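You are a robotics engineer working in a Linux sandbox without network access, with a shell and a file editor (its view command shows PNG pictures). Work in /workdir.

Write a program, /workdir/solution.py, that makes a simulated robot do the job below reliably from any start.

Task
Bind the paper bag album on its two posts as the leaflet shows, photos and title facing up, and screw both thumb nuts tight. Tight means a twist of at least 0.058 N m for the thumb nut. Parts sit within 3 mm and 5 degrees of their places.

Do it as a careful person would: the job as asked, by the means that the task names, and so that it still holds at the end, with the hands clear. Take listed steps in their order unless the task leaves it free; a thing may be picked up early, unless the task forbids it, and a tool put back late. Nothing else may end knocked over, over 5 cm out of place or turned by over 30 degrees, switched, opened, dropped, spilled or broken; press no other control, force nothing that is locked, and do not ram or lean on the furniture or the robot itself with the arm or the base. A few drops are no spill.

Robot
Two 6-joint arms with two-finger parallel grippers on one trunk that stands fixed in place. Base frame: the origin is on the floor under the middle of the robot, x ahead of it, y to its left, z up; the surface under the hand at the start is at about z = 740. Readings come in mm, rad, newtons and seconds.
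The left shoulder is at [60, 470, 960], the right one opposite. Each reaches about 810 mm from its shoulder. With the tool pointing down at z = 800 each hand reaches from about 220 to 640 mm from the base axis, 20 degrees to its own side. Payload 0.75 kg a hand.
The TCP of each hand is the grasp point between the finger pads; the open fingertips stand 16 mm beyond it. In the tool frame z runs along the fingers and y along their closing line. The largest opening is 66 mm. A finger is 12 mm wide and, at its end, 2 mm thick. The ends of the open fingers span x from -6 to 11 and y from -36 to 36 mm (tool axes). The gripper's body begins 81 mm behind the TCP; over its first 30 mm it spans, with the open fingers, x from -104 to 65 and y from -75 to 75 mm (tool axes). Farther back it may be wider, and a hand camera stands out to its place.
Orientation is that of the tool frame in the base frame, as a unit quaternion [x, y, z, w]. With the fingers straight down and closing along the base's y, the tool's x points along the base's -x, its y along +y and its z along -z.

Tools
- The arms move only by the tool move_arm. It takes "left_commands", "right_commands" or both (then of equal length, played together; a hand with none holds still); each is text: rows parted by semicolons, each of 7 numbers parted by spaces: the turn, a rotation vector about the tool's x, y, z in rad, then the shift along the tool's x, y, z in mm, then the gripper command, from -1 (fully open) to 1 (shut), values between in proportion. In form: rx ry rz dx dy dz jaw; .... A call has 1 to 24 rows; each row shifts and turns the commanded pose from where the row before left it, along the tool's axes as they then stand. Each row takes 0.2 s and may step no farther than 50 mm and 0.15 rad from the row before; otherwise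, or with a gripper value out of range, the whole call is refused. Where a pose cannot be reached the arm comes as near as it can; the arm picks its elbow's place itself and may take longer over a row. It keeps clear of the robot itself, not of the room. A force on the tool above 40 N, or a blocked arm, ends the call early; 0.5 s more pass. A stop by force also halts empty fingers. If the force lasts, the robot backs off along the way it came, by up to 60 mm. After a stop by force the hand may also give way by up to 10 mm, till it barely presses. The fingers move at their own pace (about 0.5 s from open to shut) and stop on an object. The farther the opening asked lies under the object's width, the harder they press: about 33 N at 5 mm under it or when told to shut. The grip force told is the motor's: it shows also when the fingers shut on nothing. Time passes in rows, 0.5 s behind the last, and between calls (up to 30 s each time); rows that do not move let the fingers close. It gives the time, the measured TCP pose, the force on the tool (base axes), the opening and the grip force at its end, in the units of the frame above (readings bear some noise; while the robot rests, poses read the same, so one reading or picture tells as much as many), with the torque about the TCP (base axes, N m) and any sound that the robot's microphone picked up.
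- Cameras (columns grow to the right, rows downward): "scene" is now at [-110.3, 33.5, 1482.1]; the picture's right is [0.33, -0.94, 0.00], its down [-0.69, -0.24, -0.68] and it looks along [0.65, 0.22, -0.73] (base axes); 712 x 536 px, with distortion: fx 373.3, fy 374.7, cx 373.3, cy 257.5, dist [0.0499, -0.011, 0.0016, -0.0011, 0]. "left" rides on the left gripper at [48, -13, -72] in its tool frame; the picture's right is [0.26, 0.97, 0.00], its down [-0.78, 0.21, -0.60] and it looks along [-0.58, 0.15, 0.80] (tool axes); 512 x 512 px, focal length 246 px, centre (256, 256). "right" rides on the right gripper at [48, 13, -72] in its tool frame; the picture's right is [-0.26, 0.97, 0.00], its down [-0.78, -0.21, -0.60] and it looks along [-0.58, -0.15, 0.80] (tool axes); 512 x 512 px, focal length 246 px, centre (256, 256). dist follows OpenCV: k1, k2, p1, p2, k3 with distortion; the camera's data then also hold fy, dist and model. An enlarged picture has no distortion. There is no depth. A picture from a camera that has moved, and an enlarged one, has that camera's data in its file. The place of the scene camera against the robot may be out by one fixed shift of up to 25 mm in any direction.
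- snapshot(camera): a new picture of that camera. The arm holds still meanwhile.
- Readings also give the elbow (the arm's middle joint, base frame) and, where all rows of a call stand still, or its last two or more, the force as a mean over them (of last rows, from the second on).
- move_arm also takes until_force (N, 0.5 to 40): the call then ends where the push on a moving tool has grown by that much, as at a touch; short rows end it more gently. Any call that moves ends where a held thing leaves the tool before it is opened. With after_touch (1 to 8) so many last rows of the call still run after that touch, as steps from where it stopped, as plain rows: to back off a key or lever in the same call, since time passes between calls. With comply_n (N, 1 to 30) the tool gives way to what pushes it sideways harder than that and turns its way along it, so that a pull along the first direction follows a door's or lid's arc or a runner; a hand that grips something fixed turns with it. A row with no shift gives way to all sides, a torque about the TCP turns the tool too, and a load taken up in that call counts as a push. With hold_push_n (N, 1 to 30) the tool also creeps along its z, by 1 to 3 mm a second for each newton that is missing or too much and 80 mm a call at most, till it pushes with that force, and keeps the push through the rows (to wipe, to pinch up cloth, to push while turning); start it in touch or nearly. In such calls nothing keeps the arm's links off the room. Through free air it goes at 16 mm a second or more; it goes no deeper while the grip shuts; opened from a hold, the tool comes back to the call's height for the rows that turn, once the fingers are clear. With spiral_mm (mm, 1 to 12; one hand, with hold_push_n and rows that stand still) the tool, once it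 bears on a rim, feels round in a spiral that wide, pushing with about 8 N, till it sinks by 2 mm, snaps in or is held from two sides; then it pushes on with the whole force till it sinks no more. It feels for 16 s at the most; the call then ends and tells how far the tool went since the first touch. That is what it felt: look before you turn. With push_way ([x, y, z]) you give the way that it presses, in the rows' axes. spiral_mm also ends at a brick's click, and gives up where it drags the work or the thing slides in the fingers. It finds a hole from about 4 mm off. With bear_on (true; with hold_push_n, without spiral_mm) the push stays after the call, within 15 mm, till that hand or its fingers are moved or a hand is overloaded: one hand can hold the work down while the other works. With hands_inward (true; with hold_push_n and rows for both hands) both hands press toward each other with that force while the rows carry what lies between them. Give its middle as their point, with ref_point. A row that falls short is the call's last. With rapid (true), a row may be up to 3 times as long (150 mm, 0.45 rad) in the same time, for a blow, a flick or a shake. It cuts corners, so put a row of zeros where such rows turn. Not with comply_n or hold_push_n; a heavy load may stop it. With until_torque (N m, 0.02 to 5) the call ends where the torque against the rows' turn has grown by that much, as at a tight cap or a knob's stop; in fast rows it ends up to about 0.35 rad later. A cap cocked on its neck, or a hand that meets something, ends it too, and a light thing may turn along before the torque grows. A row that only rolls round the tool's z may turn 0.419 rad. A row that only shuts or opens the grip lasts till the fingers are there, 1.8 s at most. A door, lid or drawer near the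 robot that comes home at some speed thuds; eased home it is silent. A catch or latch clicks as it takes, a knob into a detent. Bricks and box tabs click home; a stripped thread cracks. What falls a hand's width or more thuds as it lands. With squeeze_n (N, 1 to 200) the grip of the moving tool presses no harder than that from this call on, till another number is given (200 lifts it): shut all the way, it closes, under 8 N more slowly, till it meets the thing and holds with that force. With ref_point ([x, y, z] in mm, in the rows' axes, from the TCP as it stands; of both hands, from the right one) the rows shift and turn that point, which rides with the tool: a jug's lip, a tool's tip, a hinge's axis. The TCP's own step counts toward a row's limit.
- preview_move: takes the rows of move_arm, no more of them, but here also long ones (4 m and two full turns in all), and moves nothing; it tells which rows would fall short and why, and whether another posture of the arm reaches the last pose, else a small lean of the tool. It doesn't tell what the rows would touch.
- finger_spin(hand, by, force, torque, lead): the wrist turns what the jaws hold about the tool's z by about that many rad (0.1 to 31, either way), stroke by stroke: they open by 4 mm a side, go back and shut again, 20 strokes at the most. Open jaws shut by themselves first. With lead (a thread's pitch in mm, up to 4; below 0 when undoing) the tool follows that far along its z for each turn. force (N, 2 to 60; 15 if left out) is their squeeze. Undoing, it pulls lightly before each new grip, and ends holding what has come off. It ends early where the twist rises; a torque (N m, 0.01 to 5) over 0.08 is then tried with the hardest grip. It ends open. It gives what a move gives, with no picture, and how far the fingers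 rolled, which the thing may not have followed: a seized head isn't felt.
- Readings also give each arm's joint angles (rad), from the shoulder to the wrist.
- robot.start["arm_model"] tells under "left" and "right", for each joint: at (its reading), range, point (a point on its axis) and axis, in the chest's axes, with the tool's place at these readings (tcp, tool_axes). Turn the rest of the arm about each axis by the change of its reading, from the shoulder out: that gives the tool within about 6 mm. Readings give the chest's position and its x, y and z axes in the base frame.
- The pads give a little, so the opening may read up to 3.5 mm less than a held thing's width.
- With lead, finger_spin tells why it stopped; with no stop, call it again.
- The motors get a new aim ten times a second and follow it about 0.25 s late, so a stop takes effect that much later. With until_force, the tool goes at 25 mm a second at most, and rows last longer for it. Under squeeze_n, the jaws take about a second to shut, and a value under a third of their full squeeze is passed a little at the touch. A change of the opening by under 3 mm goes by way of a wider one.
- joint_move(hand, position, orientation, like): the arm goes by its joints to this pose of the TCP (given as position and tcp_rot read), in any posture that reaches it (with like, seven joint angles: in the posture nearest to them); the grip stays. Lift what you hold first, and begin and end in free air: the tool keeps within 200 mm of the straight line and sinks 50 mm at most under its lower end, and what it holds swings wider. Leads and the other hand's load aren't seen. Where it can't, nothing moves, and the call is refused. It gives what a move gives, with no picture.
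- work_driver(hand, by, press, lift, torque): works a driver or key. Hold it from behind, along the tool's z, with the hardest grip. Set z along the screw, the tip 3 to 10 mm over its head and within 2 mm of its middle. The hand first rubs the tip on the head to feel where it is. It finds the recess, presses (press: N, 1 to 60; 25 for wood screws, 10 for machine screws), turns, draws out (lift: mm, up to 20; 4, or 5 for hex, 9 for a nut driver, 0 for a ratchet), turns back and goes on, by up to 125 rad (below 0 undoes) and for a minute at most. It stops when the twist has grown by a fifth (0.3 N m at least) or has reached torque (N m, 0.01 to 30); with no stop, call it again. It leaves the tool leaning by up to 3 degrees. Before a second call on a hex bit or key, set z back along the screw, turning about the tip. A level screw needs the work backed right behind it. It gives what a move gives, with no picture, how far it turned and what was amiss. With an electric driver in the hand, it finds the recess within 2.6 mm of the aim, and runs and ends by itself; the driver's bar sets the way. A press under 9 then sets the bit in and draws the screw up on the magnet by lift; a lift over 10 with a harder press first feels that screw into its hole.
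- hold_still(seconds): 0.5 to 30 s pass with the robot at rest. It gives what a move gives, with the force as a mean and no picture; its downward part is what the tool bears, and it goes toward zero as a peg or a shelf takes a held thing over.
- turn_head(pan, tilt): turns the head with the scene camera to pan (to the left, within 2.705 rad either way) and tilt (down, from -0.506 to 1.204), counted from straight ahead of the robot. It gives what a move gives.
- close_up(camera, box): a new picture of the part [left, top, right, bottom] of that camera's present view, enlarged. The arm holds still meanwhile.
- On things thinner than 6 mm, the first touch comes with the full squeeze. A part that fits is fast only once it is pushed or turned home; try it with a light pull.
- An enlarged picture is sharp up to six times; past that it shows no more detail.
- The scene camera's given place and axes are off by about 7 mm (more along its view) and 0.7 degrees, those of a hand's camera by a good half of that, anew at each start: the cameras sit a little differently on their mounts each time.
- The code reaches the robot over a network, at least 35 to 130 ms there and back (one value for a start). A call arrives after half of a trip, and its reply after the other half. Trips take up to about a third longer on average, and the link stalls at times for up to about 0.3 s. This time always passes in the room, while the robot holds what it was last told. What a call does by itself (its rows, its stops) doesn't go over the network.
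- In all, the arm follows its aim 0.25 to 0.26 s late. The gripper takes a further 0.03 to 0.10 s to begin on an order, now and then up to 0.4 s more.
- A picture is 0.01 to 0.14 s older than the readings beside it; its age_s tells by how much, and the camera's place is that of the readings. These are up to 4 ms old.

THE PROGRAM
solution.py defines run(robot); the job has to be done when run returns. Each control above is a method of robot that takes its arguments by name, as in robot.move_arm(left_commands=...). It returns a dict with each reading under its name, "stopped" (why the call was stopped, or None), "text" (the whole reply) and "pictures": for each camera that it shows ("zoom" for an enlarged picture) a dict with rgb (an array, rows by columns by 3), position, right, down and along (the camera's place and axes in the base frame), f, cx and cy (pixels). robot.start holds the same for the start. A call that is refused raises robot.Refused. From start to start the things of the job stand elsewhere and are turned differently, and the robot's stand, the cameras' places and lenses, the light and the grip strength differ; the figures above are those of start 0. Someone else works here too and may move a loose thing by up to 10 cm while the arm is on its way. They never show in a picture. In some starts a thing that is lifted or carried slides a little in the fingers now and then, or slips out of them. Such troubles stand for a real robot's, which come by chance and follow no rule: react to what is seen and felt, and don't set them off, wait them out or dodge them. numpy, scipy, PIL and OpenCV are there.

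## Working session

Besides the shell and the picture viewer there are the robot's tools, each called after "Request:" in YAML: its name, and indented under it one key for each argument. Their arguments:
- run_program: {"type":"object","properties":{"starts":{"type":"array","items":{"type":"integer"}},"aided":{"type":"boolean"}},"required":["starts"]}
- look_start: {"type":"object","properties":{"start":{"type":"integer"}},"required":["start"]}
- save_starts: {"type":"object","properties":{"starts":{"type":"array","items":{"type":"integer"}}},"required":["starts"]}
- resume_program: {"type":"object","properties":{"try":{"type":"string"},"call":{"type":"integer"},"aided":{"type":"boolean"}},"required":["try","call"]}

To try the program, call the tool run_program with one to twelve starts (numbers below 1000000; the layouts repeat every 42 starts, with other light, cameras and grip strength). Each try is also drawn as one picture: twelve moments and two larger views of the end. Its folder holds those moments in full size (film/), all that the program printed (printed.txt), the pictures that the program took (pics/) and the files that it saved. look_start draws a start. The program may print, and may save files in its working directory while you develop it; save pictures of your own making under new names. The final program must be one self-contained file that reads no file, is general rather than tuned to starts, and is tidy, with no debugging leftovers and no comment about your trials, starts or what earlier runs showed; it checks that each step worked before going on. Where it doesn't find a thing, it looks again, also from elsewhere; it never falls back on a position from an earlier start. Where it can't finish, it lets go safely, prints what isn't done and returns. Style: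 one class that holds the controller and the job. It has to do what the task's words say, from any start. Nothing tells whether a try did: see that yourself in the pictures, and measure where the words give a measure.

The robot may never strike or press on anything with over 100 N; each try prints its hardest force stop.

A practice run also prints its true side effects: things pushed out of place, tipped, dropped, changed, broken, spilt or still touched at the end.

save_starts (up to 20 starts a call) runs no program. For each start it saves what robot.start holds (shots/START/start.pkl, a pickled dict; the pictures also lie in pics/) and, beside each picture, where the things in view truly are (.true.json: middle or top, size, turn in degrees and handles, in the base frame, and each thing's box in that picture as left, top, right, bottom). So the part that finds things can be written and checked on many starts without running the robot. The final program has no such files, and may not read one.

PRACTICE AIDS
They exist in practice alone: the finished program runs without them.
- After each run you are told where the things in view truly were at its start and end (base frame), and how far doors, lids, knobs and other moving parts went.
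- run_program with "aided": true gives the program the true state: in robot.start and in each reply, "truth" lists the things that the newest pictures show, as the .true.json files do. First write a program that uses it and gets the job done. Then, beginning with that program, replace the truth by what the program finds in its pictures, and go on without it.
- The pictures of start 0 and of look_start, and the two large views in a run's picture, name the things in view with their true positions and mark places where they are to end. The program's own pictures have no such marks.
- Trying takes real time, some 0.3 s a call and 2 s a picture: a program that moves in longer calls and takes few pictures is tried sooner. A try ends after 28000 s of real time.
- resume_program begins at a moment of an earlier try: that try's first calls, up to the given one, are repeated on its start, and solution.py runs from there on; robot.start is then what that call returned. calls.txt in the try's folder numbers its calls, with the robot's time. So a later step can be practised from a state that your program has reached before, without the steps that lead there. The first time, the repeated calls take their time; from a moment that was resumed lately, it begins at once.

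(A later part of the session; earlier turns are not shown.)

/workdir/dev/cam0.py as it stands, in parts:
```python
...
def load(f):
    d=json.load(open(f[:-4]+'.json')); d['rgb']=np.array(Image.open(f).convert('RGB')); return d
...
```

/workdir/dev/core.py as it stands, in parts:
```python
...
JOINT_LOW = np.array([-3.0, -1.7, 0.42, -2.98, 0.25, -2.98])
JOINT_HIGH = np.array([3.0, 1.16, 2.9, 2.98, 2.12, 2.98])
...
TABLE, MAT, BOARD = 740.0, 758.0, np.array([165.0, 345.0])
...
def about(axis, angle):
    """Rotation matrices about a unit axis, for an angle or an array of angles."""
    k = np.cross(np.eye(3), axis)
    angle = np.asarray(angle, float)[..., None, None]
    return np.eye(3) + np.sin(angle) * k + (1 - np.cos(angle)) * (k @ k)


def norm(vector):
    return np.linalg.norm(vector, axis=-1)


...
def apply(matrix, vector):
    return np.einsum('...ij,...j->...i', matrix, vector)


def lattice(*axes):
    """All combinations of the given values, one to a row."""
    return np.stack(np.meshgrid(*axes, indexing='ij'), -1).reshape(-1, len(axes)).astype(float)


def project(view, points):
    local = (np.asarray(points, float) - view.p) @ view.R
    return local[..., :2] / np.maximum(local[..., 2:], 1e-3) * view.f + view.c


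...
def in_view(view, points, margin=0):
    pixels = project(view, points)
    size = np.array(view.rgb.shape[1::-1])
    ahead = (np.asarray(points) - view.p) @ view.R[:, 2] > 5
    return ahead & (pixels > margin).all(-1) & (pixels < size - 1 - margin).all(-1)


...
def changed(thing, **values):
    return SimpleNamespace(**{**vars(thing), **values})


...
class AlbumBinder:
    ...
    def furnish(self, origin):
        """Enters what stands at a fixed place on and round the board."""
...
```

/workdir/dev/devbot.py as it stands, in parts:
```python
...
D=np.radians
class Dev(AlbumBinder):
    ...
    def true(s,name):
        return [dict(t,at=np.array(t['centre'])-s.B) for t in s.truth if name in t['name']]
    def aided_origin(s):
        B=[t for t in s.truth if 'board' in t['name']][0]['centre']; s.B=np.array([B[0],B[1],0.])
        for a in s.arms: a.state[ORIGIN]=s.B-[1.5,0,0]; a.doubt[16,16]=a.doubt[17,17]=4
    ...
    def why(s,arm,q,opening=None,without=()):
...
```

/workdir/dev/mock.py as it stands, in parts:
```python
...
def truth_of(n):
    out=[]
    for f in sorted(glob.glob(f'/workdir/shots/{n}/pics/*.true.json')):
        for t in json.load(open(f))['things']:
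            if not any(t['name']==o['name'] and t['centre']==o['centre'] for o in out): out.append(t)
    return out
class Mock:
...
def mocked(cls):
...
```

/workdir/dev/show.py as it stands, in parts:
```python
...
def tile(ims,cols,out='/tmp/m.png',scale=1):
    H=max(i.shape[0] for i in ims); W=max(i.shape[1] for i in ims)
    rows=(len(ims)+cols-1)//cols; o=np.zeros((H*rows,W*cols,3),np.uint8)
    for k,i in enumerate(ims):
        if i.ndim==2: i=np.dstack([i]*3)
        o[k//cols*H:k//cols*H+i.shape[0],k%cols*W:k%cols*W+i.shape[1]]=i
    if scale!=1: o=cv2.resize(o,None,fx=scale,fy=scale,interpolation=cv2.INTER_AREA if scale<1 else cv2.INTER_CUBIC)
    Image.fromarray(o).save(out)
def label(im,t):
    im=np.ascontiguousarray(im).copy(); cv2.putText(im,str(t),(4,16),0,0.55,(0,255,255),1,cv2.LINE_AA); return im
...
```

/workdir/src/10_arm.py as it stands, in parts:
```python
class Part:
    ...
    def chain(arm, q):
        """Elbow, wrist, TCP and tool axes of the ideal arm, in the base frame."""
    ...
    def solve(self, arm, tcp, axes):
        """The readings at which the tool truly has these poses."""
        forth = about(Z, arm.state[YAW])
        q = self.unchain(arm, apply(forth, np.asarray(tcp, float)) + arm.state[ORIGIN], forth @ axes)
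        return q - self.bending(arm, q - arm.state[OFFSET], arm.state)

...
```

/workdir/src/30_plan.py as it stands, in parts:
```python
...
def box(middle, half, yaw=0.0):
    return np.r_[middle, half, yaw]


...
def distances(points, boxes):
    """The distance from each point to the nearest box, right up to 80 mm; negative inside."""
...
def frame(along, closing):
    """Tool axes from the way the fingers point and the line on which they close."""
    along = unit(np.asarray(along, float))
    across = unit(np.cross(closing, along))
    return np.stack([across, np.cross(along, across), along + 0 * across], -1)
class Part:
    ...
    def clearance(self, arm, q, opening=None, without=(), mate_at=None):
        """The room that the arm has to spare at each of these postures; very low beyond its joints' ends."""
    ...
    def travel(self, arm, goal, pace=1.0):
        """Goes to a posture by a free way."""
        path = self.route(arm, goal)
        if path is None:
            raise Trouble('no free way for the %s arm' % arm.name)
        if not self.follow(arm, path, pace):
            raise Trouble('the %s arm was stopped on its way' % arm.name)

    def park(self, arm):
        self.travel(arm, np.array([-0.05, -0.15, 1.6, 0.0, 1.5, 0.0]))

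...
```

```bash
cd /workdir; cat src/40_match.py dev/devbot.py dev/build.py; cat solution.py
```

```text
HOLE, SPAN, POST, TIPS = 3.13, 70.0, 2.5, 850.0
#FUNC
def ring(middle, radius, axes=np.eye(3), count=24):
    """Points and tangents round a circle."""
    angle = np.arange(count) * 2 * np.pi / count
    out = np.stack([np.cos(angle), np.sin(angle), 0 * angle], 1) @ axes.T
    return np.stack([middle + radius * out, np.cross(axes[:, 2], out)], 1)


def stroke(start, end, count):
    """Points and tangents along a straight edge."""
    return np.stack([np.linspace(start, end, count), [unit(np.subtract(end, start))] * count], 1)
class Part:
    # ------------------------------------------------------ matching outlines

    @staticmethod
    def edges(view, blur=1.2):
        """For each pixel, how clearly an edge runs through it and which way it faces."""
        if not hasattr(view, 'edges'):
            logs = np.log(cv2.GaussianBlur(view.rgb.astype(np.float32), (0, 0), blur) + 25)
            dx, dy = cv2.Sobel(logs, -1, 1, 0) / 8, cv2.Sobel(logs, -1, 0, 1) / 8
            xx, xy, yy = (dx * dx).sum(-1), (dx * dy).sum(-1), (dy * dy).sum(-1)
            size = np.sqrt(xx + yy) + 1e-6
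            clear = size / (size + 3 * np.median(size) + 0.01) * size / cv2.dilate(size, np.ones((3, 3), np.uint8))
            view.edges = np.dstack([xx - yy, 2 * xy]) * (clear / size ** 2)[..., None]
        return view.edges

    def match(self, view, outline, reach):
        """How well an outline fits the picture when shifted by up to so many pixels each way."""
        edges = np.pad(self.edges(view), ((2 * reach + 1,) * 2,) * 2 + ((0, 0),))
        pixels = project(view, outline[:, 0])
        along = project(view, outline[:, 0] + 0.1 * outline[:, 1]) - pixels
        facing = 2 * np.arctan2(along[:, 0], -along[:, 1])
        score, size = np.zeros((2 * reach + 1,) * 2, np.float32), np.array(view.rgb.shape[1::-1])
        for (u, v), angle in zip(np.round(np.clip(pixels, -reach - 1, size + reach)).astype(int) + reach + 1, facing):
            patch = edges[v:v + 2 * reach + 1, u:u + 2 * reach + 1]
            score += np.maximum(patch[..., 0] * np.cos(angle) + patch[..., 1] * np.sin(angle), 0)
        return cv2.GaussianBlur(score / len(outline), (0, 0), 0.8)

    def sightings(self, view, outline, middle, reach, count=6):
        """The pixels where an outline's middle may be, within so many mm, and how well each fits."""
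        reach = int(reach * view.f / ((middle - view.p) @ view.R[:, 2])) + 2
        score = self.match(view, outline, reach)
        peak = score >= cv2.dilate(score, np.ones((5, 5), np.uint8))
        peak[[0, -1]] = peak[:, [0, -1]] = False
        v, u = np.nonzero(peak)
        best = np.argsort(-score[v, u])[:count]
        v, u = v[best], u[best]
        top = score[v, u]
        fine = [0.5 * (low - high) / np.minimum(low + high - 2 * top, -1e-6)
                for low, high in ((score[v, u - 1], score[v, u + 1]), (score[v - 1, u], score[v + 1, u]))]
        return project(view, middle) + np.c_[u + fine[0], v + fine[1]] - reach, top

    @staticmethod
    def post_outline(view, tip, length):
        toward = unit((view.p - tip) * [1, 1, 0] + 1e-6)
        side = POST * np.cross(Z, toward)
        rim = ring(tip - Z, POST, count=20)
        slope = norm((view.p - tip)[:2]) / (view.p - tip)[2]
        count = int(np.clip(slope * min(length, 14) * 2, 1, 14))
        parts = [ring(tip, 1.45, count=10), rim[((rim[:, 0] - tip) @ toward < 0.3) | (slope < 0.25)]]
        return np.vstack(parts + [stroke(tip + out - 1.5 * Z, tip + out - min(length, 14) * Z, count)
                                  for out in (side, -side)])

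    def see_posts(self, view, reach=3.0):
        """The tips of both posts as this picture shows them, and how well they fit."""
        found = []
        for tip in self.posts:
            pixels, fit = self.sightings(view, self.post_outline(view, tip, TIPS - self.top), tip, reach)
            found.append((at_height(view, pixels, TIPS), fit))
        (first, fit_first), (second, fit_second) = found
        apart = second - first[:, None]
        fit = (fit_first[:, None] + fit_second) / 2 * np.exp(-((norm(apart) - SPAN) / 1.2) ** 2 - (apart[..., 1] / 4) ** 2)
        i, j = np.unravel_index(fit.argmax(), fit.shape)
        return np.array([first[i], second[j]]), fit[i, j]

    def see_holes(self, view, middle, axes, reach):
        """The two holes of a held part, expected at this middle of its upper face, and how well they fit."""
        found = []
        for sign in (-1, 1):
            hole = middle + sign * SPAN / 2 * axes[:, 0]
            pixels, fit = self.sightings(view, ring(hole, HOLE, axes), hole, reach)
            way = rays(view, pixels)
            found.append((way * ((middle - view.p) @ axes[:, 2] / (way @ axes[:, 2]))[:, None], fit))
        (first, fit_first), (second, fit_second) = found
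        scale = SPAN / norm(second - first[:, None])
        fit = np.sqrt(fit_first[:, None] * fit_second) * np.exp(-((scale - 1) / 0.08) ** 2)
        i, j = np.unravel_index(fit.argmax(), fit.shape)
        return view.p + scale[i, j] * np.array([first[i], second[j]]), fit[i, j]

    def fix_fingers(self, arm):
        """Corrects the camera's seat by where it sees the open fingertips."""
        tcp, axes = self.pose(arm)
        corners = np.array([[10.3, 10.75, 0], [6.8, 3.75, 16], [6.8, 0, 16], [-1.2, 0, 16], [-5.2, 0.25, 0]])
        corners = (corners + OPENING / 2 * Y) * np.array([[[1, -1, 1]], [[1, 1, 1]]])
        tips = corners[:, 2:4].mean(1)
        view = self.zoom(arm, tcp + tips @ axes.T, 16)
        view = changed(view, p=(view.p - tcp) @ axes, R=axes.T @ view.R)
        found = [self.sightings(view, np.vstack([stroke(a, b, 14), stroke(c, d, 10), stroke(d, e, 14)]), tip, 13, 1)
                 for (a, b, c, d, e), tip in zip(corners, tips)]
        if min(fit[0] for _, fit in found) < 0.4:
            return False
        seen, state, doubt = np.ravel([pixels for pixels, _ in found]), arm.state, arm.doubt
        for _ in range(3):
            pixels = np.array([project(changed(view, p=arm.camera.p + near[SEAT], R=turn(near[SEAT_TURN]) @ arm.camera.R),
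                                       tips).ravel() for near in arm.state + np.vstack([np.zeros(26), 1e-5 * np.eye(26)])])
            slope = (pixels[1:] - pixels[0]).T / 1e-5
            miss = seen - pixels[0] + slope @ (arm.state - state)
            arm.state, arm.doubt = state, doubt
            if miss @ np.linalg.solve(slope @ doubt @ slope.T + 2 * np.eye(4), miss) > 25:
                return False
            self.update(arm, slope, miss, np.eye(4) / 0.5)
        return True
import sys,pickle,os,time
from core import *
from PIL import Image
np.set_printoptions(precision=2,suppress=True,linewidth=200)
D=np.radians
class Dev(AlbumBinder):
    def __init__(s,robot,resume=None):
        s.n=0; s.log=[]; s.truth=robot.start.get('truth'); s.out=open('out.txt','w',buffering=1)
        if resume:
            s.__dict__.update(pickle.load(open(resume,'rb'))); s.robot=robot
            if 'left_position' in robot.start: s.now=robot.start
        else: super().__init__(robot)
    def say(s,*a): print(s.n,*a,file=s.out)
    def call(s,control,**k):
        r=super().call(control,**k); s.n+=1
        if r.get('truth'): s.truth=r['truth']
        s.log.append((s.n,control,k,{a:b for a,b in r.items() if a!='pictures'},[(a.aim,a.state) for a in s.arms]))
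        if r['stopped'] or 'reach' in r['text']: s.say('STOP',r['stopped'],r['text'][:200].replace('\n',' | '))
        return r
    def keep(s,view,name):
        pickle.dump(view,open('v%04d_%s.pkl'%(s.n,name),'wb')); return view
    def look(s,arm,*a,**k):
        s.surprise=-1; p0=s.pose(arm)[0]; v=super().look(arm,*a,**k); s.say('look',arm.name,v.fixed,'%.1f'%s.surprise,s.pose(arm)[0]-p0)
        v.q=s.joints(arm); v.tool=s.pose(arm); return s.keep(v,arm.name)
    def zoom(s,arm,*a,**k):
        v=super().zoom(arm,*a,**k); v.tool=s.pose(arm); return s.keep(v,arm.name+'z')
    def check(s,name):
        pickle.dump({k:v for k,v in s.__dict__.items() if k not in('robot','out','log')},open('ck_%s.pkl'%name,'wb')); s.say('CHECK',name); s.save()
    def save(s): pickle.dump(s.log,open('log.pkl','wb'))
    def true(s,name):
        return [dict(t,at=np.array(t['centre'])-s.B) for t in s.truth if name in t['name']]
    def aided_origin(s):
        B=[t for t in s.truth if 'board' in t['name']][0]['centre']; s.B=np.array([B[0],B[1],0.])
        for a in s.arms: a.state[ORIGIN]=s.B-[1.5,0,0]; a.doubt[16,16]=a.doubt[17,17]=4
    def jump(s,arm,p,R,**k):
        q=s.solve(arm,np.array(p,float),R)
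        if (q<JOINT_LOW).any() or (q>JOINT_HIGH).any(): s.say('LIMIT',p,q); return False
        return s.follow(arm,np.linspace(s.joints(arm),q,40)[1:],**k)
    def count_squares(s,v): return True
    def state(s,arm,tag=''):
        p,R=s.pose(arm); n=arm.name
        s.say(tag,n,'t',s.now['t'],p,'z',R[:,2],'w',s.now[n+'_grip_width'],s.now[n+'_gripper_force'],'F',s.now[n+'_ft_force'])
    def scene_zoom(s,P,mm,name='scene'):
        c=s.view_of(s.robot.start['pictures']['scene']) if not hasattr(s,'scam') else s.scam
        s.scam=c
        u=project(c,np.array(P)+s.B); h=mm*c.f/norm(np.array(P)+s.B-c.p)
        v=s.view_of(s.call('close_up',camera='scene',box=[int(u[0]-h*1.33),int(u[1]-h),int(u[0]+h*1.33),int(u[1]+h)])['pictures']['zoom'])
        v.p=v.p-s.B; return s.keep(v,name)
    def why(s,arm,q,opening=None,without=()):
        th=s.things; out={}
        s.things={}; base=out['mate']=s.clearance(arm,q,opening).min()
        for k in th:
            if k in without: continue
            s.things={k:th[k]}; c=s.clearance(arm,q,opening).min()
            if c<min(base,25): out[k]=c
        s.things=th
        return {k:round(float(v),1) for k,v in out.items()}
"""Joins /workdir/src into one file with one class."""
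import glob,sys,re
def build():
    fs=sorted(glob.glob('/workdir/src/[0-9]*.py')); head=open(fs[0]).read(); body=[]; const=[]; func=[]; tail=''
    for f in fs[1:]:
        t=open(f).read(); pre,b=t.split('class Part:\n',1)
        if '#TAIL\n' in b: b,tail=b.split('#TAIL\n')
        c,_,fn=pre.partition('#FUNC\n')
        if c.strip(): const.append(c.strip('\n'))
        if fn.strip(): func.append(fn.strip('\n'))
        body.append(b.strip('\n'))
    head=head.replace('#CONST\n',''.join('\n'+c+'\n' for c in const)).replace('#FUNC\n',''.join('\n\n'+c+'\n' for c in func))
    return head+'\n\nclass AlbumBinder:\n    """Drives both arms and does the job with them."""\n\n'+'\n\n'.join(body)+'\n'+('\n\n'+tail.lstrip('\n') if tail else '')
if __name__=='__main__': open(sys.argv[1] if len(sys.argv)>1 else '/workdir/dev/core.py','w').write(build())
import sys; sys.path.insert(0,'/workdir/dev')
from devbot import *
def run(robot):
    b=Dev(robot,'/workdir/runs/017_start0/ck_on.pkl'); L,R=b.arms; o=b.o
    T0=b.pose(L)[1]; c=b.posts[0]-[0,0,4.]
    def arc(a0,a1,z):
        T=about(Z,np.linspace(a0,a1,30))@DOWN; return b.solve(L,c+z*Z-T@o,T)
    at=0
    for i in range(16):
        F=10 if i<12 else 200
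        b.set_jaws(L,0,6,squeeze_n=F); t0=b.now['left_ft_torque'][2]; w=b.now['left_grip_width'],b.now['left_gripper_force']
        b.follow(L,arc(at,-1.3,-min(i*.3,3)),learn=False); at=1.3
        b.say(i,'t',b.now['t'],w,'tq',t0,b.now['left_ft_torque'][2],'lag %.1f'%(1000*(b.joints(L)-L.aim)[5]),b.slopes(L,o)[1]-b.posts[0],b.now['left_ft_force'],[l for l in b.now['text'].split('\n') if 'sound' in l or 'hear' in l])
        b.set_jaws(L,28); b.follow(L,arc(-1.3,at,-min(i*.3,3))); b.scene_zoom(b.posts[0],30); t=[t for t in b.true('nut') if t['at'][2]>800]; b.say('   ',[(x['yaw'],x['foot_top_z']) for x in t],b.slopes(L,o)[1]-b.posts[0])
    b.check('end')
```

```bash
cd /workdir; cat dev/mock.py dev/dry.py dev/sv.py dev/show.py; cat shots/0/pics/*scene*.true.json | head -c 3500; ls shots/0 shots/0/pics; nproc; free -g
```

```text
"""Kinematics-only stand-in for the robot."""
import pickle,json,glob,numpy as np,os
from core import *
def truth_of(n):
    out=[]
    for f in sorted(glob.glob(f'/workdir/shots/{n}/pics/*.true.json')):
        for t in json.load(open(f))['things']:
            if not any(t['name']==o['name'] and t['centre']==o['centre'] for o in out): out.append(t)
    return out
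class Mock:
    def __init__(s,n):
        s.start=pickle.load(open(f'/workdir/shots/{n}/start.pkl','rb')); s.start['truth']=truth_of(n); s.r={k:v for k,v in s.start.items() if k not in('pictures','arm_model')}; s.r['text']=''; s.b=None
    def put(s,a,q):
        s.r=dict(s.r); s.r[a.name+'_joint angles']=np.insert(q,2,0); s.r[a.name+'_position']=s.b.chain(a,q)[2]
def mocked(cls):
    class M(cls):
        def __init__(s,robot,*a,**k): robot.b=s; super().__init__(robot,*a,**k)
        def take_up(s,arm): arm.aim=s.joints(arm)
        def lag(s,arm,q,way): return np.zeros(6)
        def send(s,arm,aims,jaws=None,**k):
            arm.aim=aims[-1]; arm.jaw=arm.jaw if jaws is None else jaws[-1]; s.robot.put(arm,aims[-1]); s.robot.r['t']+=0.2*len(aims)+0.5; s.now=s.robot.r; s.n+=1; return True
        def look(s,arm,*a,**k): return None
        def zoom(s,*a,**k): return None
        def fix_fingers(s,a): return True
        def scene_zoom(s,*a,**k): return None
        def check(s,*a): pass
        def say(s,*a): print(s.n,*a)
    return M
import sys,os; sys.path.insert(0,'/workdir/dev'); sys.path.insert(0,'/workdir'); os.chdir('/tmp')
from mock import *
import solution
solution.Dev=mocked(solution.Dev)
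for n in sys.argv[1:]: solution.run(Mock(int(n)))
import sys,glob,pickle
sys.path.insert(0,'/workdir/dev')
from show import *
run=glob.glob('/workdir/runs/%s*'%sys.argv[1])[0]
fs=[f for a in sys.argv[4:] for f in sorted(glob.glob(run+'/v%s*.pkl'%(a.zfill(4) if a.isdigit() else a)))]
tile([label(pickle.load(open(f,'rb')).rgb,f.split('/')[-1][1:-4]) for f in fs],int(sys.argv[2]),scale=float(sys.argv[3]))
import sys,pickle,numpy as np,cv2
from PIL import Image
def tile(ims,cols,out='/tmp/m.png',scale=1):
    H=max(i.shape[0] for i in ims); W=max(i.shape[1] for i in ims)
    rows=(len(ims)+cols-1)//cols; o=np.zeros((H*rows,W*cols,3),np.uint8)
    for k,i in enumerate(ims):
        if i.ndim==2: i=np.dstack([i]*3)
        o[k//cols*H:k//cols*H+i.shape[0],k%cols*W:k%cols*W+i.shape[1]]=i
    if scale!=1: o=cv2.resize(o,None,fx=scale,fy=scale,interpolation=cv2.INTER_AREA if scale<1 else cv2.INTER_CUBIC)
    Image.fromarray(o).save(out)
def label(im,t):
    im=np.ascontiguousarray(im).copy(); cv2.putText(im,str(t),(4,16),0,0.55,(0,255,255),1,cv2.LINE_AA); return im
if __name__=='__main__':
    L=pickle.load(open(f'/workdir/runs/{sys.argv[1]}/log.pkl','rb'))
    idx=[int(a) for a in sys.argv[4:]] or [i for i,l in enumerate(L) if i and l[2].get('pictures')]
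    tile([label(list(L[i][2]['pictures'].values())[0]['rgb'],i) for i in idx],int(sys.argv[2]),scale=float(sys.argv[3]))
{"time_s": 0.0, "things": [{"name": "paper bag page", "centre": [521.0, -55.0, 819.0], "size": [122.0, 110.0, 8.0], "yaw": -180.0, "tilt": 91, "foot_top_z": [758.0, 880.0], "box": [478, 244, 540, 275]}, {"name": "spacer strip", "centre": [541.0, 306.0, 760.0], "size": [16.0, 110.0, 4.0], "yaw": -132.0, "tilt": 0, "foot_top_z": [758.0, 762.0], "box": [342, 235, 381, 253]}, {"name": "paper bag page", "centre": [347.0, -55.0, 819.0], "size": [122.0, 110.0, 8.0], "yaw": -180.0, "tilt": 91, "foot_top_z": [758.0, 880.0], "box": [465, 303, 536, 349]}, {"name": "spacer strip", "centre": [349.0, 260.0, 760.0], "size": [16.0, 110.0, 4.0], "yaw": -75.0, "tilt": 0, "foot_top_z": [758.0, 762.0], "box": [346, 284, 358, 324]}, {"name": "paper bag page", "centre": [463.0, -55.0, 819.0], "size": [122.0, 110.0, 8.0], "yaw": -180.0, "tilt": 91, "foot_top_z": [758.0, 880.0], "box": [474, 262, 539, 294]}, {"name": "spacer strip", "centre": [400.0, 401.0, 760.0], "size": [16.0, 110.0, 4.0], "yaw": -74.0, "tilt": 0, "foot_top_z": [758.0, 762.0], "box": [299, 256, 314, 291]}, {"name": "paper bag page", "centre": [405.0, -55.0, 819.0], "size": [122.0, 110.0, 8.0], "yaw": -180.0, "tilt": 91, "foot_top_z": [758.0, 880.0], "box": [470, 281, 538, 318]}, {"name": "spacer strip", "centre": [520.0, 486.0, 770.0], "size": [16.0, 110.0, 4.0], "yaw": -90.0, "tilt": 0, "foot_top_z": [768.0, 772.0], "box": [285, 218, 309, 245]}, {"name": "floral front cover", "centre": [582.0, -55.0, 822.0], "size": [128.0, 116.0, 4.0], "yaw": -22.0, "tilt": 90, "foot_top_z": [758.0, 886.0], "box": [480, 224, 543, 258]}, {"name": "thumb nut", "centre": [527.0, 52.0, 765.0], "size": [18.0, 18.0, 13.0], "yaw":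 -136.0, "tilt": 0, "foot_top_z": [758.0, 771.0], "box": [452, 266, 460, 275]}, {"name": "thumb nut", "centre": [388.0, 97.0, 765.0], "size": [18.0, 18.0, 13.0], "yaw": 17.0, "tilt": 0, "foot_top_z": [758.0, 771.0], "box": [420, 305, 429, 314]}, {"name": "post-bound back cover", "centre": [505.0, 180.0, 826.0], "size": [128.0, 116.0, 47.0], "yaw": -90.0, "tilt": 0, "foot_top_z": [803.0, 850.0], "box": [373, 229, 436, 275]}, {"name": "binding project board", "centre": [465.0, 180.0, 774.0], "size": [690.0, 330.0, 68.0], "yaw": -90.0, "tilt": 0, "foot_top_z": [740.0, 808.0], "box": [240, 207, 550, 387]}]}shots/0:
pics
start.pkl

shots/0/pics:
000_left.json
000_left.png
000_left.true.json
000_right.json
000_right.png
000_right.true.json
000_scene.json
000_scene.png
000_scene.true.json
2
               total        used        free      shared  buff/cache   available
Mem:               3           0           3           0           0           3
Swap:              0           0           0
```

View /workdir/start0/pics/000_scene.png

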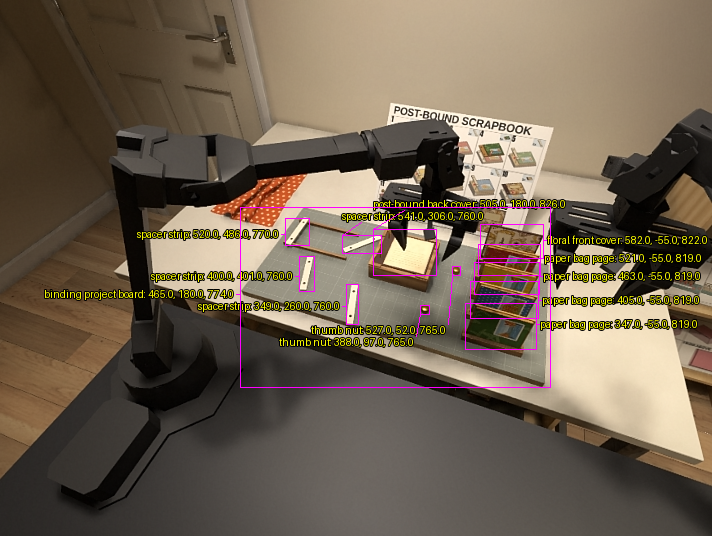

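```bash
cd /workdir; cat > src/50_grip.py <<'EOF'
# Half sizes. A strip's and a nut's own frame lies in its middle, z up, a strip's x along it.
STRIP, NUT = np.array([55.0, 8.0, 2.0]), np.array([9.0, 9.0, 6.5])
#FUNC
def part(kind, middle, axes=np.eye(3)):
    return SimpleNamespace(kind=kind, middle=np.array(middle, float), axes=axes)


def bounds(thing):
    """An upright box round a strip or a nut."""
    if thing.kind == 'nut':
        return box(thing.middle, [9, 9, 9 - 2.5 * thing.axes[2, 2] ** 8])
    return box(thing.middle, STRIP + 55 * abs(thing.axes[2, 0]) * Z, np.arctan2(thing.axes[1, 0], thing.axes[0, 0]))
class Part:
    # -------------------------------------------------------- choosing a grip

    @staticmethod
    def grips(kind):
        """Ways to hold a strip or a nut: its middle and axes in the tool's frame, and how awkward each is."""
        if kind == 'strip':
            tilt, along = lattice(np.radians(np.arange(-10, 41, 5)), [-20, -10, 0, 10, 20]).T
            cost = abs(tilt - 0.3) * 3 + abs(along) / 20
        else:
            tilt = np.radians([-135, -45, -30, -15, 0, 10, 20, 30, 38, 45, 135])
            cost = np.minimum(abs(tilt - 0.45) * 3, 4)
        axes = about(Y, tilt) @ about(X, np.pi)
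        up, pad = axes[..., 2], np.array([3.5, 0, 16])
        if kind == 'strip':
            middle = pad - (3.5 * abs(up[:, :1]) - 2) * up - along[:, None] * axes[..., 0]
        else:
            middle = np.tile(pad - 4 * Z, (len(tilt), 1))
        return middle, axes, cost

    def reach_cost(self, arm, tcp, axes, opening, without=()):
        """How awkward these tool poses are, with the way down to them; infinite where they can't be had."""
        shape, tcp, axes = tcp.shape[:-1], tcp.reshape(-1, 3), axes.reshape(-1, 3, 3)
        low, high = self.solve(arm, tcp + 1.5 * Z, axes), self.solve(arm, tcp + 35 * Z, axes)
        margin = np.minimum(np.minimum(low, high) - JOINT_LOW, JOINT_HIGH - np.maximum(low, high))
        cost = (np.maximum(1 - margin / [0.3, 0.3, 0.6, 0.4, 0.3, 0.4], 0) ** 2).sum(1) * 8
        good = np.nonzero((margin > 0.1).all(1))[0]
        spare = np.full(len(cost), -1.0)
        for q, lift in ((low, 0), (high, 3)):
            room = self.clearance(arm, q[good], opening, without, mate_at=PARKED)
            spare[good] = np.minimum(room - lift, spare[good] if lift else 1e3)
            good = good[spare[good] > 0]
        return np.where(spare > 0, cost, np.inf).reshape(shape)

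    def ways_to_hold(self, thing, opening, without=()):
        """For each arm and grip, the cost of holding a thing that lies so, and the best of its like poses."""
        middle, axes, _ = self.grips(thing.kind)
        count = 2 if thing.kind == 'strip' else 24
        first = thing.axes
        if thing.kind == 'nut' and abs(first[2, 2]) < 0.7:
            first, count = frame(first[:, 2], np.cross(Z, first[:, 2])), 2
        alike = first @ about(Z, np.arange(count) * 2 * np.pi / count)
        tool = alike @ axes.transpose(0, 2, 1)[:, None]
        tcp = thing.middle - apply(tool, middle[:, None])
        cost = np.array([self.reach_cost(arm, tcp, tool, opening, without) for arm in self.arms])
        return cost.min(-1), alike[cost.argmin(-1)]

    def resting_places(self, kind, without):
        """Poses on the free mat in which a thing may be put down to be gripped anew."""
        spots = lattice(np.arange(-130, 131, 20), np.arange(-130, 311, 20), [MAT + 16])
        others = [thing for name, thing in self.things.items() if name not in ('board', 'table', *without)]
        room = distances(spots - 14 * Z, others)
        chosen = []
        for spot in spots[np.argsort(-room)][:(room > 30).sum()]:
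            if all(norm(spot - other) > 75 for other in chosen):
                chosen.append(spot)
        for x, y, _ in chosen:
            for yaw in np.arange(6) * np.pi / 6:
                if kind == 'strip':
                    thing = part(kind, [x, y, MAT + STRIP[2]], about(Z, yaw))
                    line = thing.middle + np.linspace(-55, 55, 12)[:, None] * thing.axes[:, 0]
                    if distances(line, others).min() > 20 and (abs(line[:, :2]) < BOARD).all():
                        yield thing
                else:
                    yield part(kind, [x, y, MAT + NUT[0]], about(Z, 2 * yaw) @ about(Y, np.pi / 2))
            if kind == 'nut':
                yield part(kind, [x, y, MAT + NUT[2]])

    def plan_carry(self, name, goal, halts=2):
        """The first leg of the best way to bring a loose thing to a goal pose, with halts to change the grip."""
        thing = self.loose[name]
        middle, axes, awkward = self.grips(thing.kind)
        take, taken = self.ways_to_hold(thing, 32, [name])
        stops = [(goal, *self.ways_to_hold(goal, 22, [name, 'post0', 'post1']))]
        stops[0][1][:] += awkward
        total = take + stops[0][1]
        which = np.zeros(total.shape, int)
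        if total.min() > 9 and halts:
            stops += [(place, *self.ways_to_hold(place, 32, [name])) for place in self.resting_places(thing.kind, [name])]
            hold = np.array([cost for _, cost, _ in stops])
            rest = np.r_[0, np.full(len(stops) - 1, np.inf)]
            for _ in range(halts):
                rest[1:] = 7 + (hold[1:] + (hold + rest[:, None, None]).min(0)).min((1, 2))
            total, which = take + (hold + rest[:, None, None]).min(0), (hold + rest[:, None, None]).argmin(0)
        side, grip = np.unravel_index(total.argmin(), total.shape)
        place, _, placed = stops[which[side, grip]]
        return SimpleNamespace(cost=total.min(), arm=self.arms[side], held=part(thing.kind, middle[grip], axes[grip]),
                               taken=changed(thing, axes=taken[side, grip]), final=place is goal,
                               placed=changed(place, axes=placed[side, grip]))
EOF
python3 - <<'EOF'
import re
p='/workdir/src/30_plan.py'; t=open(p).read()
t=t.replace("self.travel(arm, np.array([-0.05, -0.15, 1.6, 0.0, 1.5, 0.0]))","self.travel(arm, PARKED)")
t=t.replace("#FUNC\n","PARKED = np.array([-0.05, -0.15, 1.6, 0.0, 1.5, 0.0])\n#FUNC\n",1)
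open(p,'w').write(t)
EOF
python3 dev/build.py; python3 - <<'EOF'
import sys; sys.path.insert(0,'/workdir/dev')
from mock import *
for n in (3,5,22,25,34,40):
    print(n,[(t['centre'],t['size'],t['yaw'],t['tilt'],t['foot_top_z']) for t in truth_of(n) if 'nut' in t['name']])
names=set()
for n in range(42):
    names|={t['name'] for t in truth_of(n)}
print(names)
print([(n,t['centre'],t['tilt'],t['foot_top_z']) for n in range(42) for t in truth_of(n) if 'strip' in t['name'] and (t['tilt']>0 or t['centre'][2] not in(760,770))])
EOF
```

```text
3 [([664.0, 138.0, 747.0], [18.0, 18.0, 13.0], 20.0, 180, [740.0, 753.0]), ([622.0, 293.0, 765.0], [18.0, 18.0, 13.0], -141.0, 0, [758.0, 771.0])]
5 [([636.0, 336.0, 750.0], [18.0, 18.0, 13.0], 10.0, 38, [738.0, 763.0]), ([649.0, 205.0, 765.0], [18.0, 18.0, 13.0], 120.0, 0, [758.0, 771.0])]
22 [([574.0, 424.0, 748.0], [18.0, 18.0, 13.0], -175.0, 90, [736.0, 761.0]), ([474.0, 224.0, 765.0], [18.0, 18.0, 13.0], 33.0, 0, [758.0, 771.0])]
25 [([501.0, 382.0, 748.0], [18.0, 18.0, 13.0], 0.0, 90, [736.0, 761.0]), ([440.0, -60.0, 765.0], [18.0, 18.0, 13.0], -49.0, 0, [758.0, 771.0])]
34 [([303.0, 77.0, 765.0], [18.0, 18.0, 13.0], -60.0, 0, [758.0, 771.0]), ([476.0, 334.0, 748.0], [18.0, 18.0, 13.0], 172.0, 90, [736.0, 761.0])]
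40 [([327.0, -163.0, 747.0], [18.0, 18.0, 13.0], -144.0, 180, [740.0, 753.0]), ([570.0, 17.0, 765.0], [18.0, 18.0, 13.0], -32.0, 0, [758.0, 771.0])]
{'thumb nut', 'floral front cover', 'paper bag page', 'spacer strip', 'binding project board', 'post-bound back cover', 'album binding leaflet'}
[]
```

```bash
cd /workdir; cat >> dev/devbot.py <<'EOF'
    def true_loose(s):
        out=[]
        for t in s.true('strip'): out.append(part('strip',np.r_[t['at'][:2],np.mean(t['foot_top_z'])],about(Z,D(t['yaw']+90))))
        for t in s.true('nut'): out.append(part('nut',np.r_[t['at'][:2],np.mean(t['foot_top_z'])+(0.2 if t['tilt']==90 else 0)],about(Z,D(t['yaw']))@about(Y,D(t['tilt']))))
        return [o for o in out if o.middle[2]<800]
    def aided_survey(s):
        s.loose={'%s%d'%(t.kind,i):t for i,t in enumerate(s.true_loose())}
        for k,t in s.loose.items(): s.things[k]=bounds(t)
EOF
cat > /tmp/t1.py <<'EOF'
import sys,os,time; sys.path.insert(0,'/workdir/dev'); os.chdir('/tmp')
from mock import *
from devbot import *
for n in range(42):
    t0=time.time(); b=mocked(Dev)(Mock(n)); b.aided_origin(); b.furnish(b.B); b.aided_survey(); out=[]
    for k,t in b.loose.items():
        goal=part('strip',[40,52,845]) if t.kind=='strip' else part('nut',[75,52,853])
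        p=b.plan_carry(k,goal)
        out.append('%s%s%.0f/%d%s'%(t.kind[0],p.arm.name[0].upper(),min(p.cost,99),round(np.degrees(np.arctan2(-p.held.axes[0,2],-p.held.axes[2,2]))),'' if p.final else '*'))
    print(n,b.B[:2].astype(int),*out,'%.0fs'%(time.time()-t0))
EOF
python3 /tmp/t1.py
```

```text
0 [465 180] sL0/15 sL0/15 sL1/5 sL0/15 nL3/20 nL0/30 0s
1 [465 180] sL0/10 sL0/15 sL1/5 sL0/15 nL0/20 nL0/30 0s
2 [415 130] sL1/5 sL0/10 sL99/-10 sL1/-5 nL0/30 nL0/30 1s
3 [465 180] sL1/0 sL0/15 sL1/0 sL1/20 nL99/-135* nL0/30 1s
4 [465 -20] sR8/-10* sL1/40 sL1/30 sL1/30 nR7/10* nL0/30 1s
5 [515 -20] sL9/-10* sL99/-10* sL2/40 sL7/30 nL99/-135* nL1/38 1s
6 [515  30] sL99/-10* sL1/30 sL2/30 sL2/20 nL0/30 nL0/30 0s
7 [465 130] sL0/15 sL0/15 sL1/5 sL1/15 nL0/30 nL0/30 0s
8 [465  80] sL0/15 sL0/15 sL0/15 sL4/15 nL99/-135* nL0/30 1s
9 [515  30] sL1/30 sL1/30 sL1/30 sL2/35 nL99/-135* nL1/30 1s
10 [415 130] sL0/15 sL0/15 sL99/-10 sL1/-5 nL0/30 0s
11 [465 180] sL0/15 sL1/0 sL99/-10 sL0/15 nL0/30 nL0/30 0s
12 [465 180] sL99/-10 sL0/10 sL0/15 sL1/5 nL0/30 nL99/-135* 1s
13 [465  30] sL2/-10 sL0/15 sL0/20 sL1/15 nL0/30 nL1/20 0s
14 [465 -70] sL99/-10* sL3/40 sR1/35 sL3/40 nR0/30 nL2/38 0s
15 [465  80] sL0/15 sL0/15 sL0/15 sL0/20 nL99/-135* nL0/30 1s
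16 [465  80] sL0/20 sL0/15 sL1/5 sL0/15 nL0/30 0s
17 [415 -70] sL1/40 sL3/40 sR1/25 sL2/40 nL0/30 nL99/-135* 1s
18 [465 -20] sR8/-10* sL1/30 sL1/35 sL99/-10* nL0/30 nL0/30 1s
19 [465 -20] sL99/-10* sL1/30 sL1/30 sL1/30 nL0/30 nL0/30 0s
20 [465 -20] sR8/-5* sL99/-10* sL6/40 sL8/-10 nL0/30 nL0/30 1s
21 [515  80] sL0/20 sL1/15 sL0/20 sL0/20 nL0/30 nL0/30 0s
22 [515  30] sL99/-10* sR8/10* sL2/40 sL3/20 nL99/-135* nL0/30 1s
23 [465  30] sL0/15 sL2/10 sL2/15 sL0/20 nL0/30 nL0/30 0s
24 [465  80] sL0/15 sL0/15 sL0/15 sL0/15 nL0/30 0s
25 [465  30] sL0/20 sL0/20 sL0/20 sL0/20 nL99/-135* nR7/10* 1s
26 [465  80] sL0/15 sL0/15 sL0/15 sL99/-10 nL0/30 nL0/30 0s
27 [465  80] sL0/15 sL99/-10 sL0/15 sL0/15 nL0/30 nL0/30 0s
28 [465  80] sL99/-10 sL99/-10 sL0/15 sL1/20 nL0/30 nL0/30 1s
29 [465  80] sL2/15 sL0/15 sL1/5 sL0/15 nL0/30 nL0/30 0s
30 [465 -20] sL8/-10 sL1/30 sL1/30 sL2/20 nL0/30 nL0/30 0s
31 [465 130] sL0/15 sL0/15 sL1/10 sL0/15 nL0/30 nL0/30 0s
32 [515 -20] sL99/-10* sL2/40 sL2/40 sL2/40 nL1/38 nL1/38 0s
33 [515 -20] sL4/40 sL6/30 sL2/40 sL99/-10* nL3/45 nL1/38 0s
34 [465 -20] sL1/30 sL1/30 sL1/30 sL99/-10* nL0/30 nL99/-135* 1s
35 [465  30] sL0/20 sL2/-10 sL1/15 sL0/20 nL0/30 nL1/38 0s
36 [465  80] sL0/15 sL99/-10 sL0/15 sL1/5 nL1/38 nL0/30 1s
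37 [415  80] sL0/15 sL1/20 sL0/15 sL0/10 nL0/30 nL4/-30 0s
38 [415  80] sL0/15 sL0/20 sL1/0 sL1/5 nL0/30 nL0/30 0s
39 [465  80] sL0/15 sL0/15 sL0/15 sL0/15 nL0/30 nL0/30 0s
40 [515 -70] sL12/-10* sL99/-10* sL13/-10* sR10/5* nR21/-135* nL99/-135* 2s
41 [465 -20] sL1/30 sL1/35 sL7/20 sL1/30 nL0/30 nL0/30 0s
```

```bash
cd /workdir; cat > /tmp/t2.py <<'EOF'
import sys,os,time; sys.path.insert(0,'/workdir/dev'); os.chdir('/tmp')
from mock import *
from devbot import *
for n in range(42):
    b=mocked(Dev)(Mock(n)); b.aided_origin(); b.furnish(b.B); b.aided_survey(); out=[]
    for k,t in b.loose.items():
        take,_=b.ways_to_hold(t,32,[k])
        if take.min()>20:
            th=dict(b.things); why=[]
            for o in th:
                if o==k: continue
                c=b.ways_to_hold(t,32,[k,o])[0].min()
                if c<20: why.append(o)
            print(n,b.B[:2],k,t.middle,round(np.degrees(np.arctan2(t.axes[1,0],t.axes[0,0]))),why, b.ways_to_hold(t,24,[k])[0].min().round(1))
EOF
python3 /tmp/t2.py
```

```text
2 [415. 130.] strip2 [ 95.  99. 760.] 178 ['leaflet', 'nest'] inf
3 [465. 180.] nut4 [199.  -42.  746.5] -160 [] inf
5 [515. -20.] strip1 [-52.  35. 760.] 75 ['nest'] 1.2
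5 [515. -20.] nut4 [121.  356.  750.5] 10 ['board'] inf
6 [515.  30.] strip0 [ 119. -116.  760.] -139 [] inf
8 [465.  80.] nut4 [  1.  -89.  764.5] 21 ['nest', 'slot2'] inf
9 [515.  30.] nut4 [  17.  -100.   764.5] -135 ['nest', 'slot2'] inf
10 [415. 130.] strip2 [ 83. 297. 760.] -88 ['rail1'] inf
11 [465. 180.] strip2 [148. 233. 760.] 95 ['leaflet'] inf
12 [465. 180.] strip0 [ 73. 113. 760.] -20 ['nest', 'post0'] 0.0
12 [465. 180.] nut5 [176.   89.  746.5] -55 [] inf
14 [465. -70.] strip0 [ 128. -129.  760.] 150 ['nest', 'slot3'] inf
15 [465.  80.] nut4 [   2.  -111.   764.5] -134 ['nest', 'slot1', 'slot2', 'slot3'] inf
17 [415. -70.] nut5 [145.   16.  764.5] 36 ['nest'] inf
18 [465. -20.] strip3 [ 84. 275. 760.] 95 ['rail1'] inf
19 [465. -20.] strip0 [153. 103. 760.] -98 [] inf
20 [465. -20.] strip1 [155. -41. 760.] 93 [] inf
22 [515.  30.] strip0 [  88. -126.  760.] -11 [] inf
22 [515.  30.] nut4 [ 59.  394.  748.7] -175 ['table'] inf
25 [465.  30.] nut4 [ 36.  352.  748.7] 0 [] inf
26 [465.  80.] strip3 [123. 304. 760.] -93 ['rail1'] 0.0
27 [465.  80.] strip1 [ 145. -100.  760.] 81 [] inf
28 [465.  80.] strip0 [132.  58. 760.] -93 [] inf
28 [465.  80.] strip1 [-58.  -7. 760.] -100 ['nest'] 0.1
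32 [515. -20.] strip0 [156. 275. 760.] -95 [] inf
33 [515. -20.] strip3 [150. 252. 760.] 87 [] inf
34 [465. -20.] strip3 [ 79. 207. 760.] 94 ['rail1'] 0.0
34 [465. -20.] nut5 [ 11.  354.  748.7] 172 [] inf
36 [465.  80.] strip1 [  85. -124.  760.] 5 ['slot3'] inf
40 [515. -70.] strip1 [142. 165. 760.] 111 [] inf
40 [515. -70.] nut5 [ 55.   87.  764.5] -32 ['nest'] 3.1
```

```bash
cd /workdir; python3 - <<'EOF'
import sys; sys.path.insert(0,'/workdir/dev')
from mock import *
for n in range(42):
    T=truth_of(n); B=[t for t in T if 'board' in t['name']][0]['centre']
    for t in T:
        if 'leaflet' in t['name']: print(n,B[:2],t['centre'][0]-B[0],t['centre'][1]-B[1],t['centre'][2],t['size'],t['yaw'],t['tilt'],t['foot_top_z'])
EOF
python3 - <<'EOF'
import sys; sys.path.insert(0,'/workdir/dev')
from mock import *
from show import *
ims=[]
for n in (2,6,11,19,20,27,28,32,33,40,3,12):
    s=pickle.load(open(f'/workdir/shots/{n}/start.pkl','rb'))
    ims.append(label(s['pictures']['scene']['rgb'][70:400,170:600],n))
tile(ims,4,scale=0.93)
EOF
```

```text
37 [415.0, 80.0] 337.0 -95.0 873.0 [420.0, 193.0, 265.0] -98.0 0 [740.0, 1005.0]
38 [415.0, 80.0] 296.0 110.0 873.0 [420.0, 193.0, 265.0] -93.0 0 [740.0, 1005.0]
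```

View /tmp/m.png

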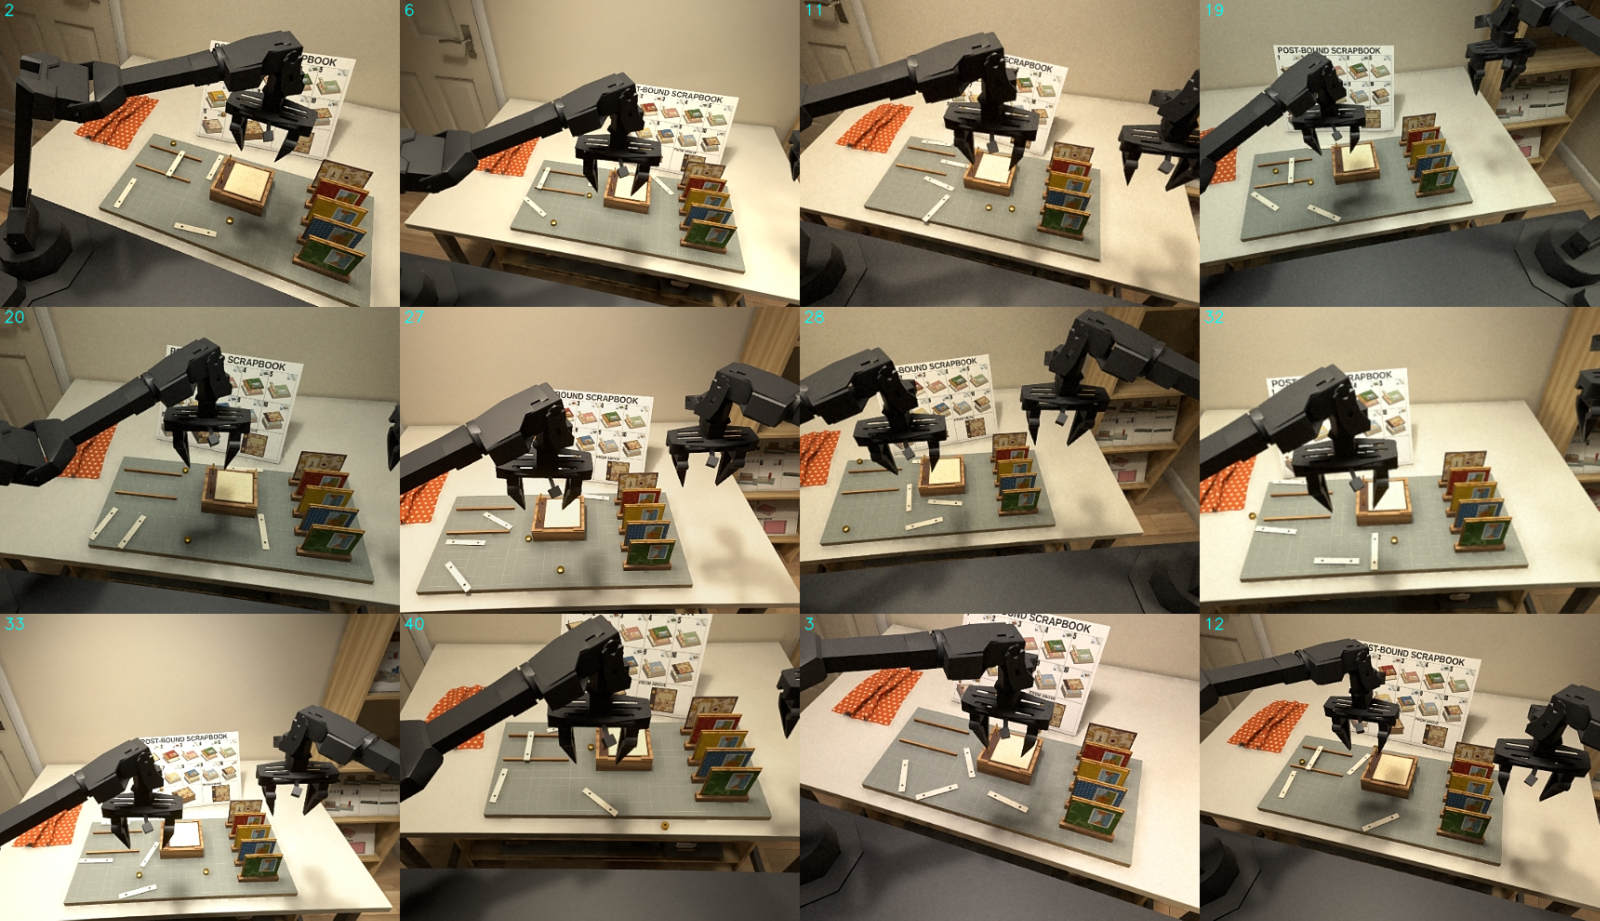

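```bash
cd /workdir; cat > /tmp/t3.py <<'EOF'
import sys,os,time; sys.path.insert(0,'/workdir/dev'); os.chdir('/tmp')
from mock import *
from devbot import *
from show import *
# where do the start poses lie, and does the parked posture hide the board?
P=[]
for n in range(46):
    s=pickle.load(open(f'/workdir/shots/{n}/start.pkl','rb')); c=s['pictures']['scene']
    P.append([*s['left_position'],*s['right_position'],*c['position'],c['f'],*c['rgb'].shape[:2],*s['chest position']])
P=np.array(P); print(P.min(0)); print(P.max(0)); print(c.keys(), c.get('model'))
b=mocked(Dev)(Mock(0))
for a in b.arms: print(b.chain(a,PARKED))
print([k for k in s.keys()])
EOF
python3 /tmp/t3.py
```

```text
[ 261.7  -14.2 1008.4  265.3 -767.2  992.2 -130.4  -27.2 1458.9  264.4  536.   712.    -0.2   -0.2  959.8]
[ 376.9  210.2 1094.5  444.1 -117.8 1136.2  -94.    43.3 1500.3  374.2  536.   712.     0.1    0.2  960.2]
dict_keys(['position', 'right', 'down', 'along', 'f', 'cx', 'cy', 'fy', 'dist', 'model', 'age_s', 'rgb']) radial
(array([  74.03,  470.7 , 1265.53]), array([ 371.47,  485.59, 1301.68]), array([ 409.45,  487.49, 1105.64]), array([[-0.98, -0.05,  0.19],
       [-0.05,  1.  ,  0.01],
       [-0.19,  0.  , -0.98]]))
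(array([  74.03, -470.7 , 1265.53]), array([ 371.47, -485.59, 1301.68]), array([ 409.45, -487.49, 1105.64]), array([[-0.98,  0.05,  0.19],
       [ 0.05,  1.  , -0.01],
       [-0.19,  0.  , -0.98]]))
['stopped', 'text', 't', 'left_position', 'left_tcp_rot', 'left_ft_force', 'left_ft_torque', 'left_grip_width', 'left_gripper_force', 'left_joint angles', 'left_elbow', 'right_position', 'right_tcp_rot', 'right_ft_force', 'right_ft_torque', 'right_grip_width', 'right_gripper_force', 'right_joint angles', 'right_elbow', 'chest position', 'chest axes', 'head pan, tilt', 'pictures', 'arm_model']
```

```bash
cd /workdir; ls runs; ls runs/014_start0 runs/012* | head -60
```

```text
004_start0
005_start0
006_start0
007_start13
007_start19
007_start8
008_start13
008_start8
009_start13
009_start8
010_start0
011_start0
012_start0
013_start0
014_start0
015_start1
015_start2
015_start4
016_start2
017_start0
018_start0
019_start0
runs/012_start0:
calls.txt
ck_cal.pkl
film
film.png
log.pkl
out.txt
pics
printed.txt
solution.py
v0005_left.pkl
v0007_left.pkl
v0009_left.pkl
v0012_right.pkl
v0014_right.pkl
v0016_right.pkl
v0019_right.pkl
v0020_rightz.pkl
v0024_right.pkl
v0026_right.pkl
v0029_scene.pkl
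v0031_left.pkl
v0032_leftz.pkl

runs/014_start0:
calls.txt
ck_done.pkl
ck_in.pkl
film
film.png
log.pkl
out.txt
pics
printed.txt
solution.py
v0042_leftz.pkl
v0047_leftz.pkl
v0052_leftz.pkl
v0054_leftz.pkl
v0056_leftz.pkl
v0058_leftz.pkl
v0060_leftz.pkl
v0062_leftz.pkl
v0064_leftz.pkl
v0065_scene.pkl
v0067_leftz.pkl
v0068_scene.pkl
v0070_scene.pkl
v0072_scene.pkl
v0073_leftz.pkl
```

```bash
cd /workdir; cat >> dev/show.py <<'EOF'
EOF
cat > dev/ov.py <<'EOF'
import sys,pickle,glob; sys.path.insert(0,'/workdir/dev')
from core import *
from show import *
def V(run,n):
    return pickle.load(open(glob.glob('/workdir/runs/%s*/v%04d_*.pkl'%(run,n))[0],'rb'))
def big(v,k):
    return changed(v,rgb=cv2.resize(v.rgb,None,fx=k,fy=k,interpolation=cv2.INTER_CUBIC),f=v.f*k,c=(v.c+.5)*k-.5)
def seg(v,a,b,col=(255,0,255)):
    P=np.linspace(a,b,12); P=P[in_view(v,P,-200)]
    if len(P)>1: cv2.polylines(v.rgb,[np.round(project(v,P)*16).astype(np.int32)],False,col,1,cv2.LINE_AA,4)
def dbox(v,x,y,z,col=(255,0,255)):
    C=lattice(x,y,z)
    for i in range(8):
        for k in (1,2,4):
            if not i&k: seg(v,C[i],C[i|k],col)
def dots(v,P,col=(255,0,255),r=1):
    for u in project(v,np.reshape(P,(-1,3))):
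        if abs(u).max()<5000: cv2.circle(v.rgb,tuple(int(a) for a in np.round(u*16)),r*16,col,-1,cv2.LINE_AA,4)
EOF
python3 - <<'EOF'
import sys; sys.path.insert(0,'/workdir/dev')
from ov import *
ims=[]
for n in (5,7,12,14):
    v=big(V('012',n),1.5); print(v.p)
    dbox(v,(-26,106),(-72,72),(758,811)); dbox(v,(-132,131),(-298,-172),(758,777)); dbox(v,(4,12),(146,332),(758,768)); dbox(v,(98,106),(146,332),(758,768))
    ims.append(v.rgb)
tile(ims,2)
EOF
```

```text
[ -75.63544556  148.33527814 1000.45910691]
[-151.12340271  150.7024601   910.12883637]
[ -64.21325745 -121.99837458 1004.97805236]
[-153.18875234 -113.95119098  927.38662291]
```

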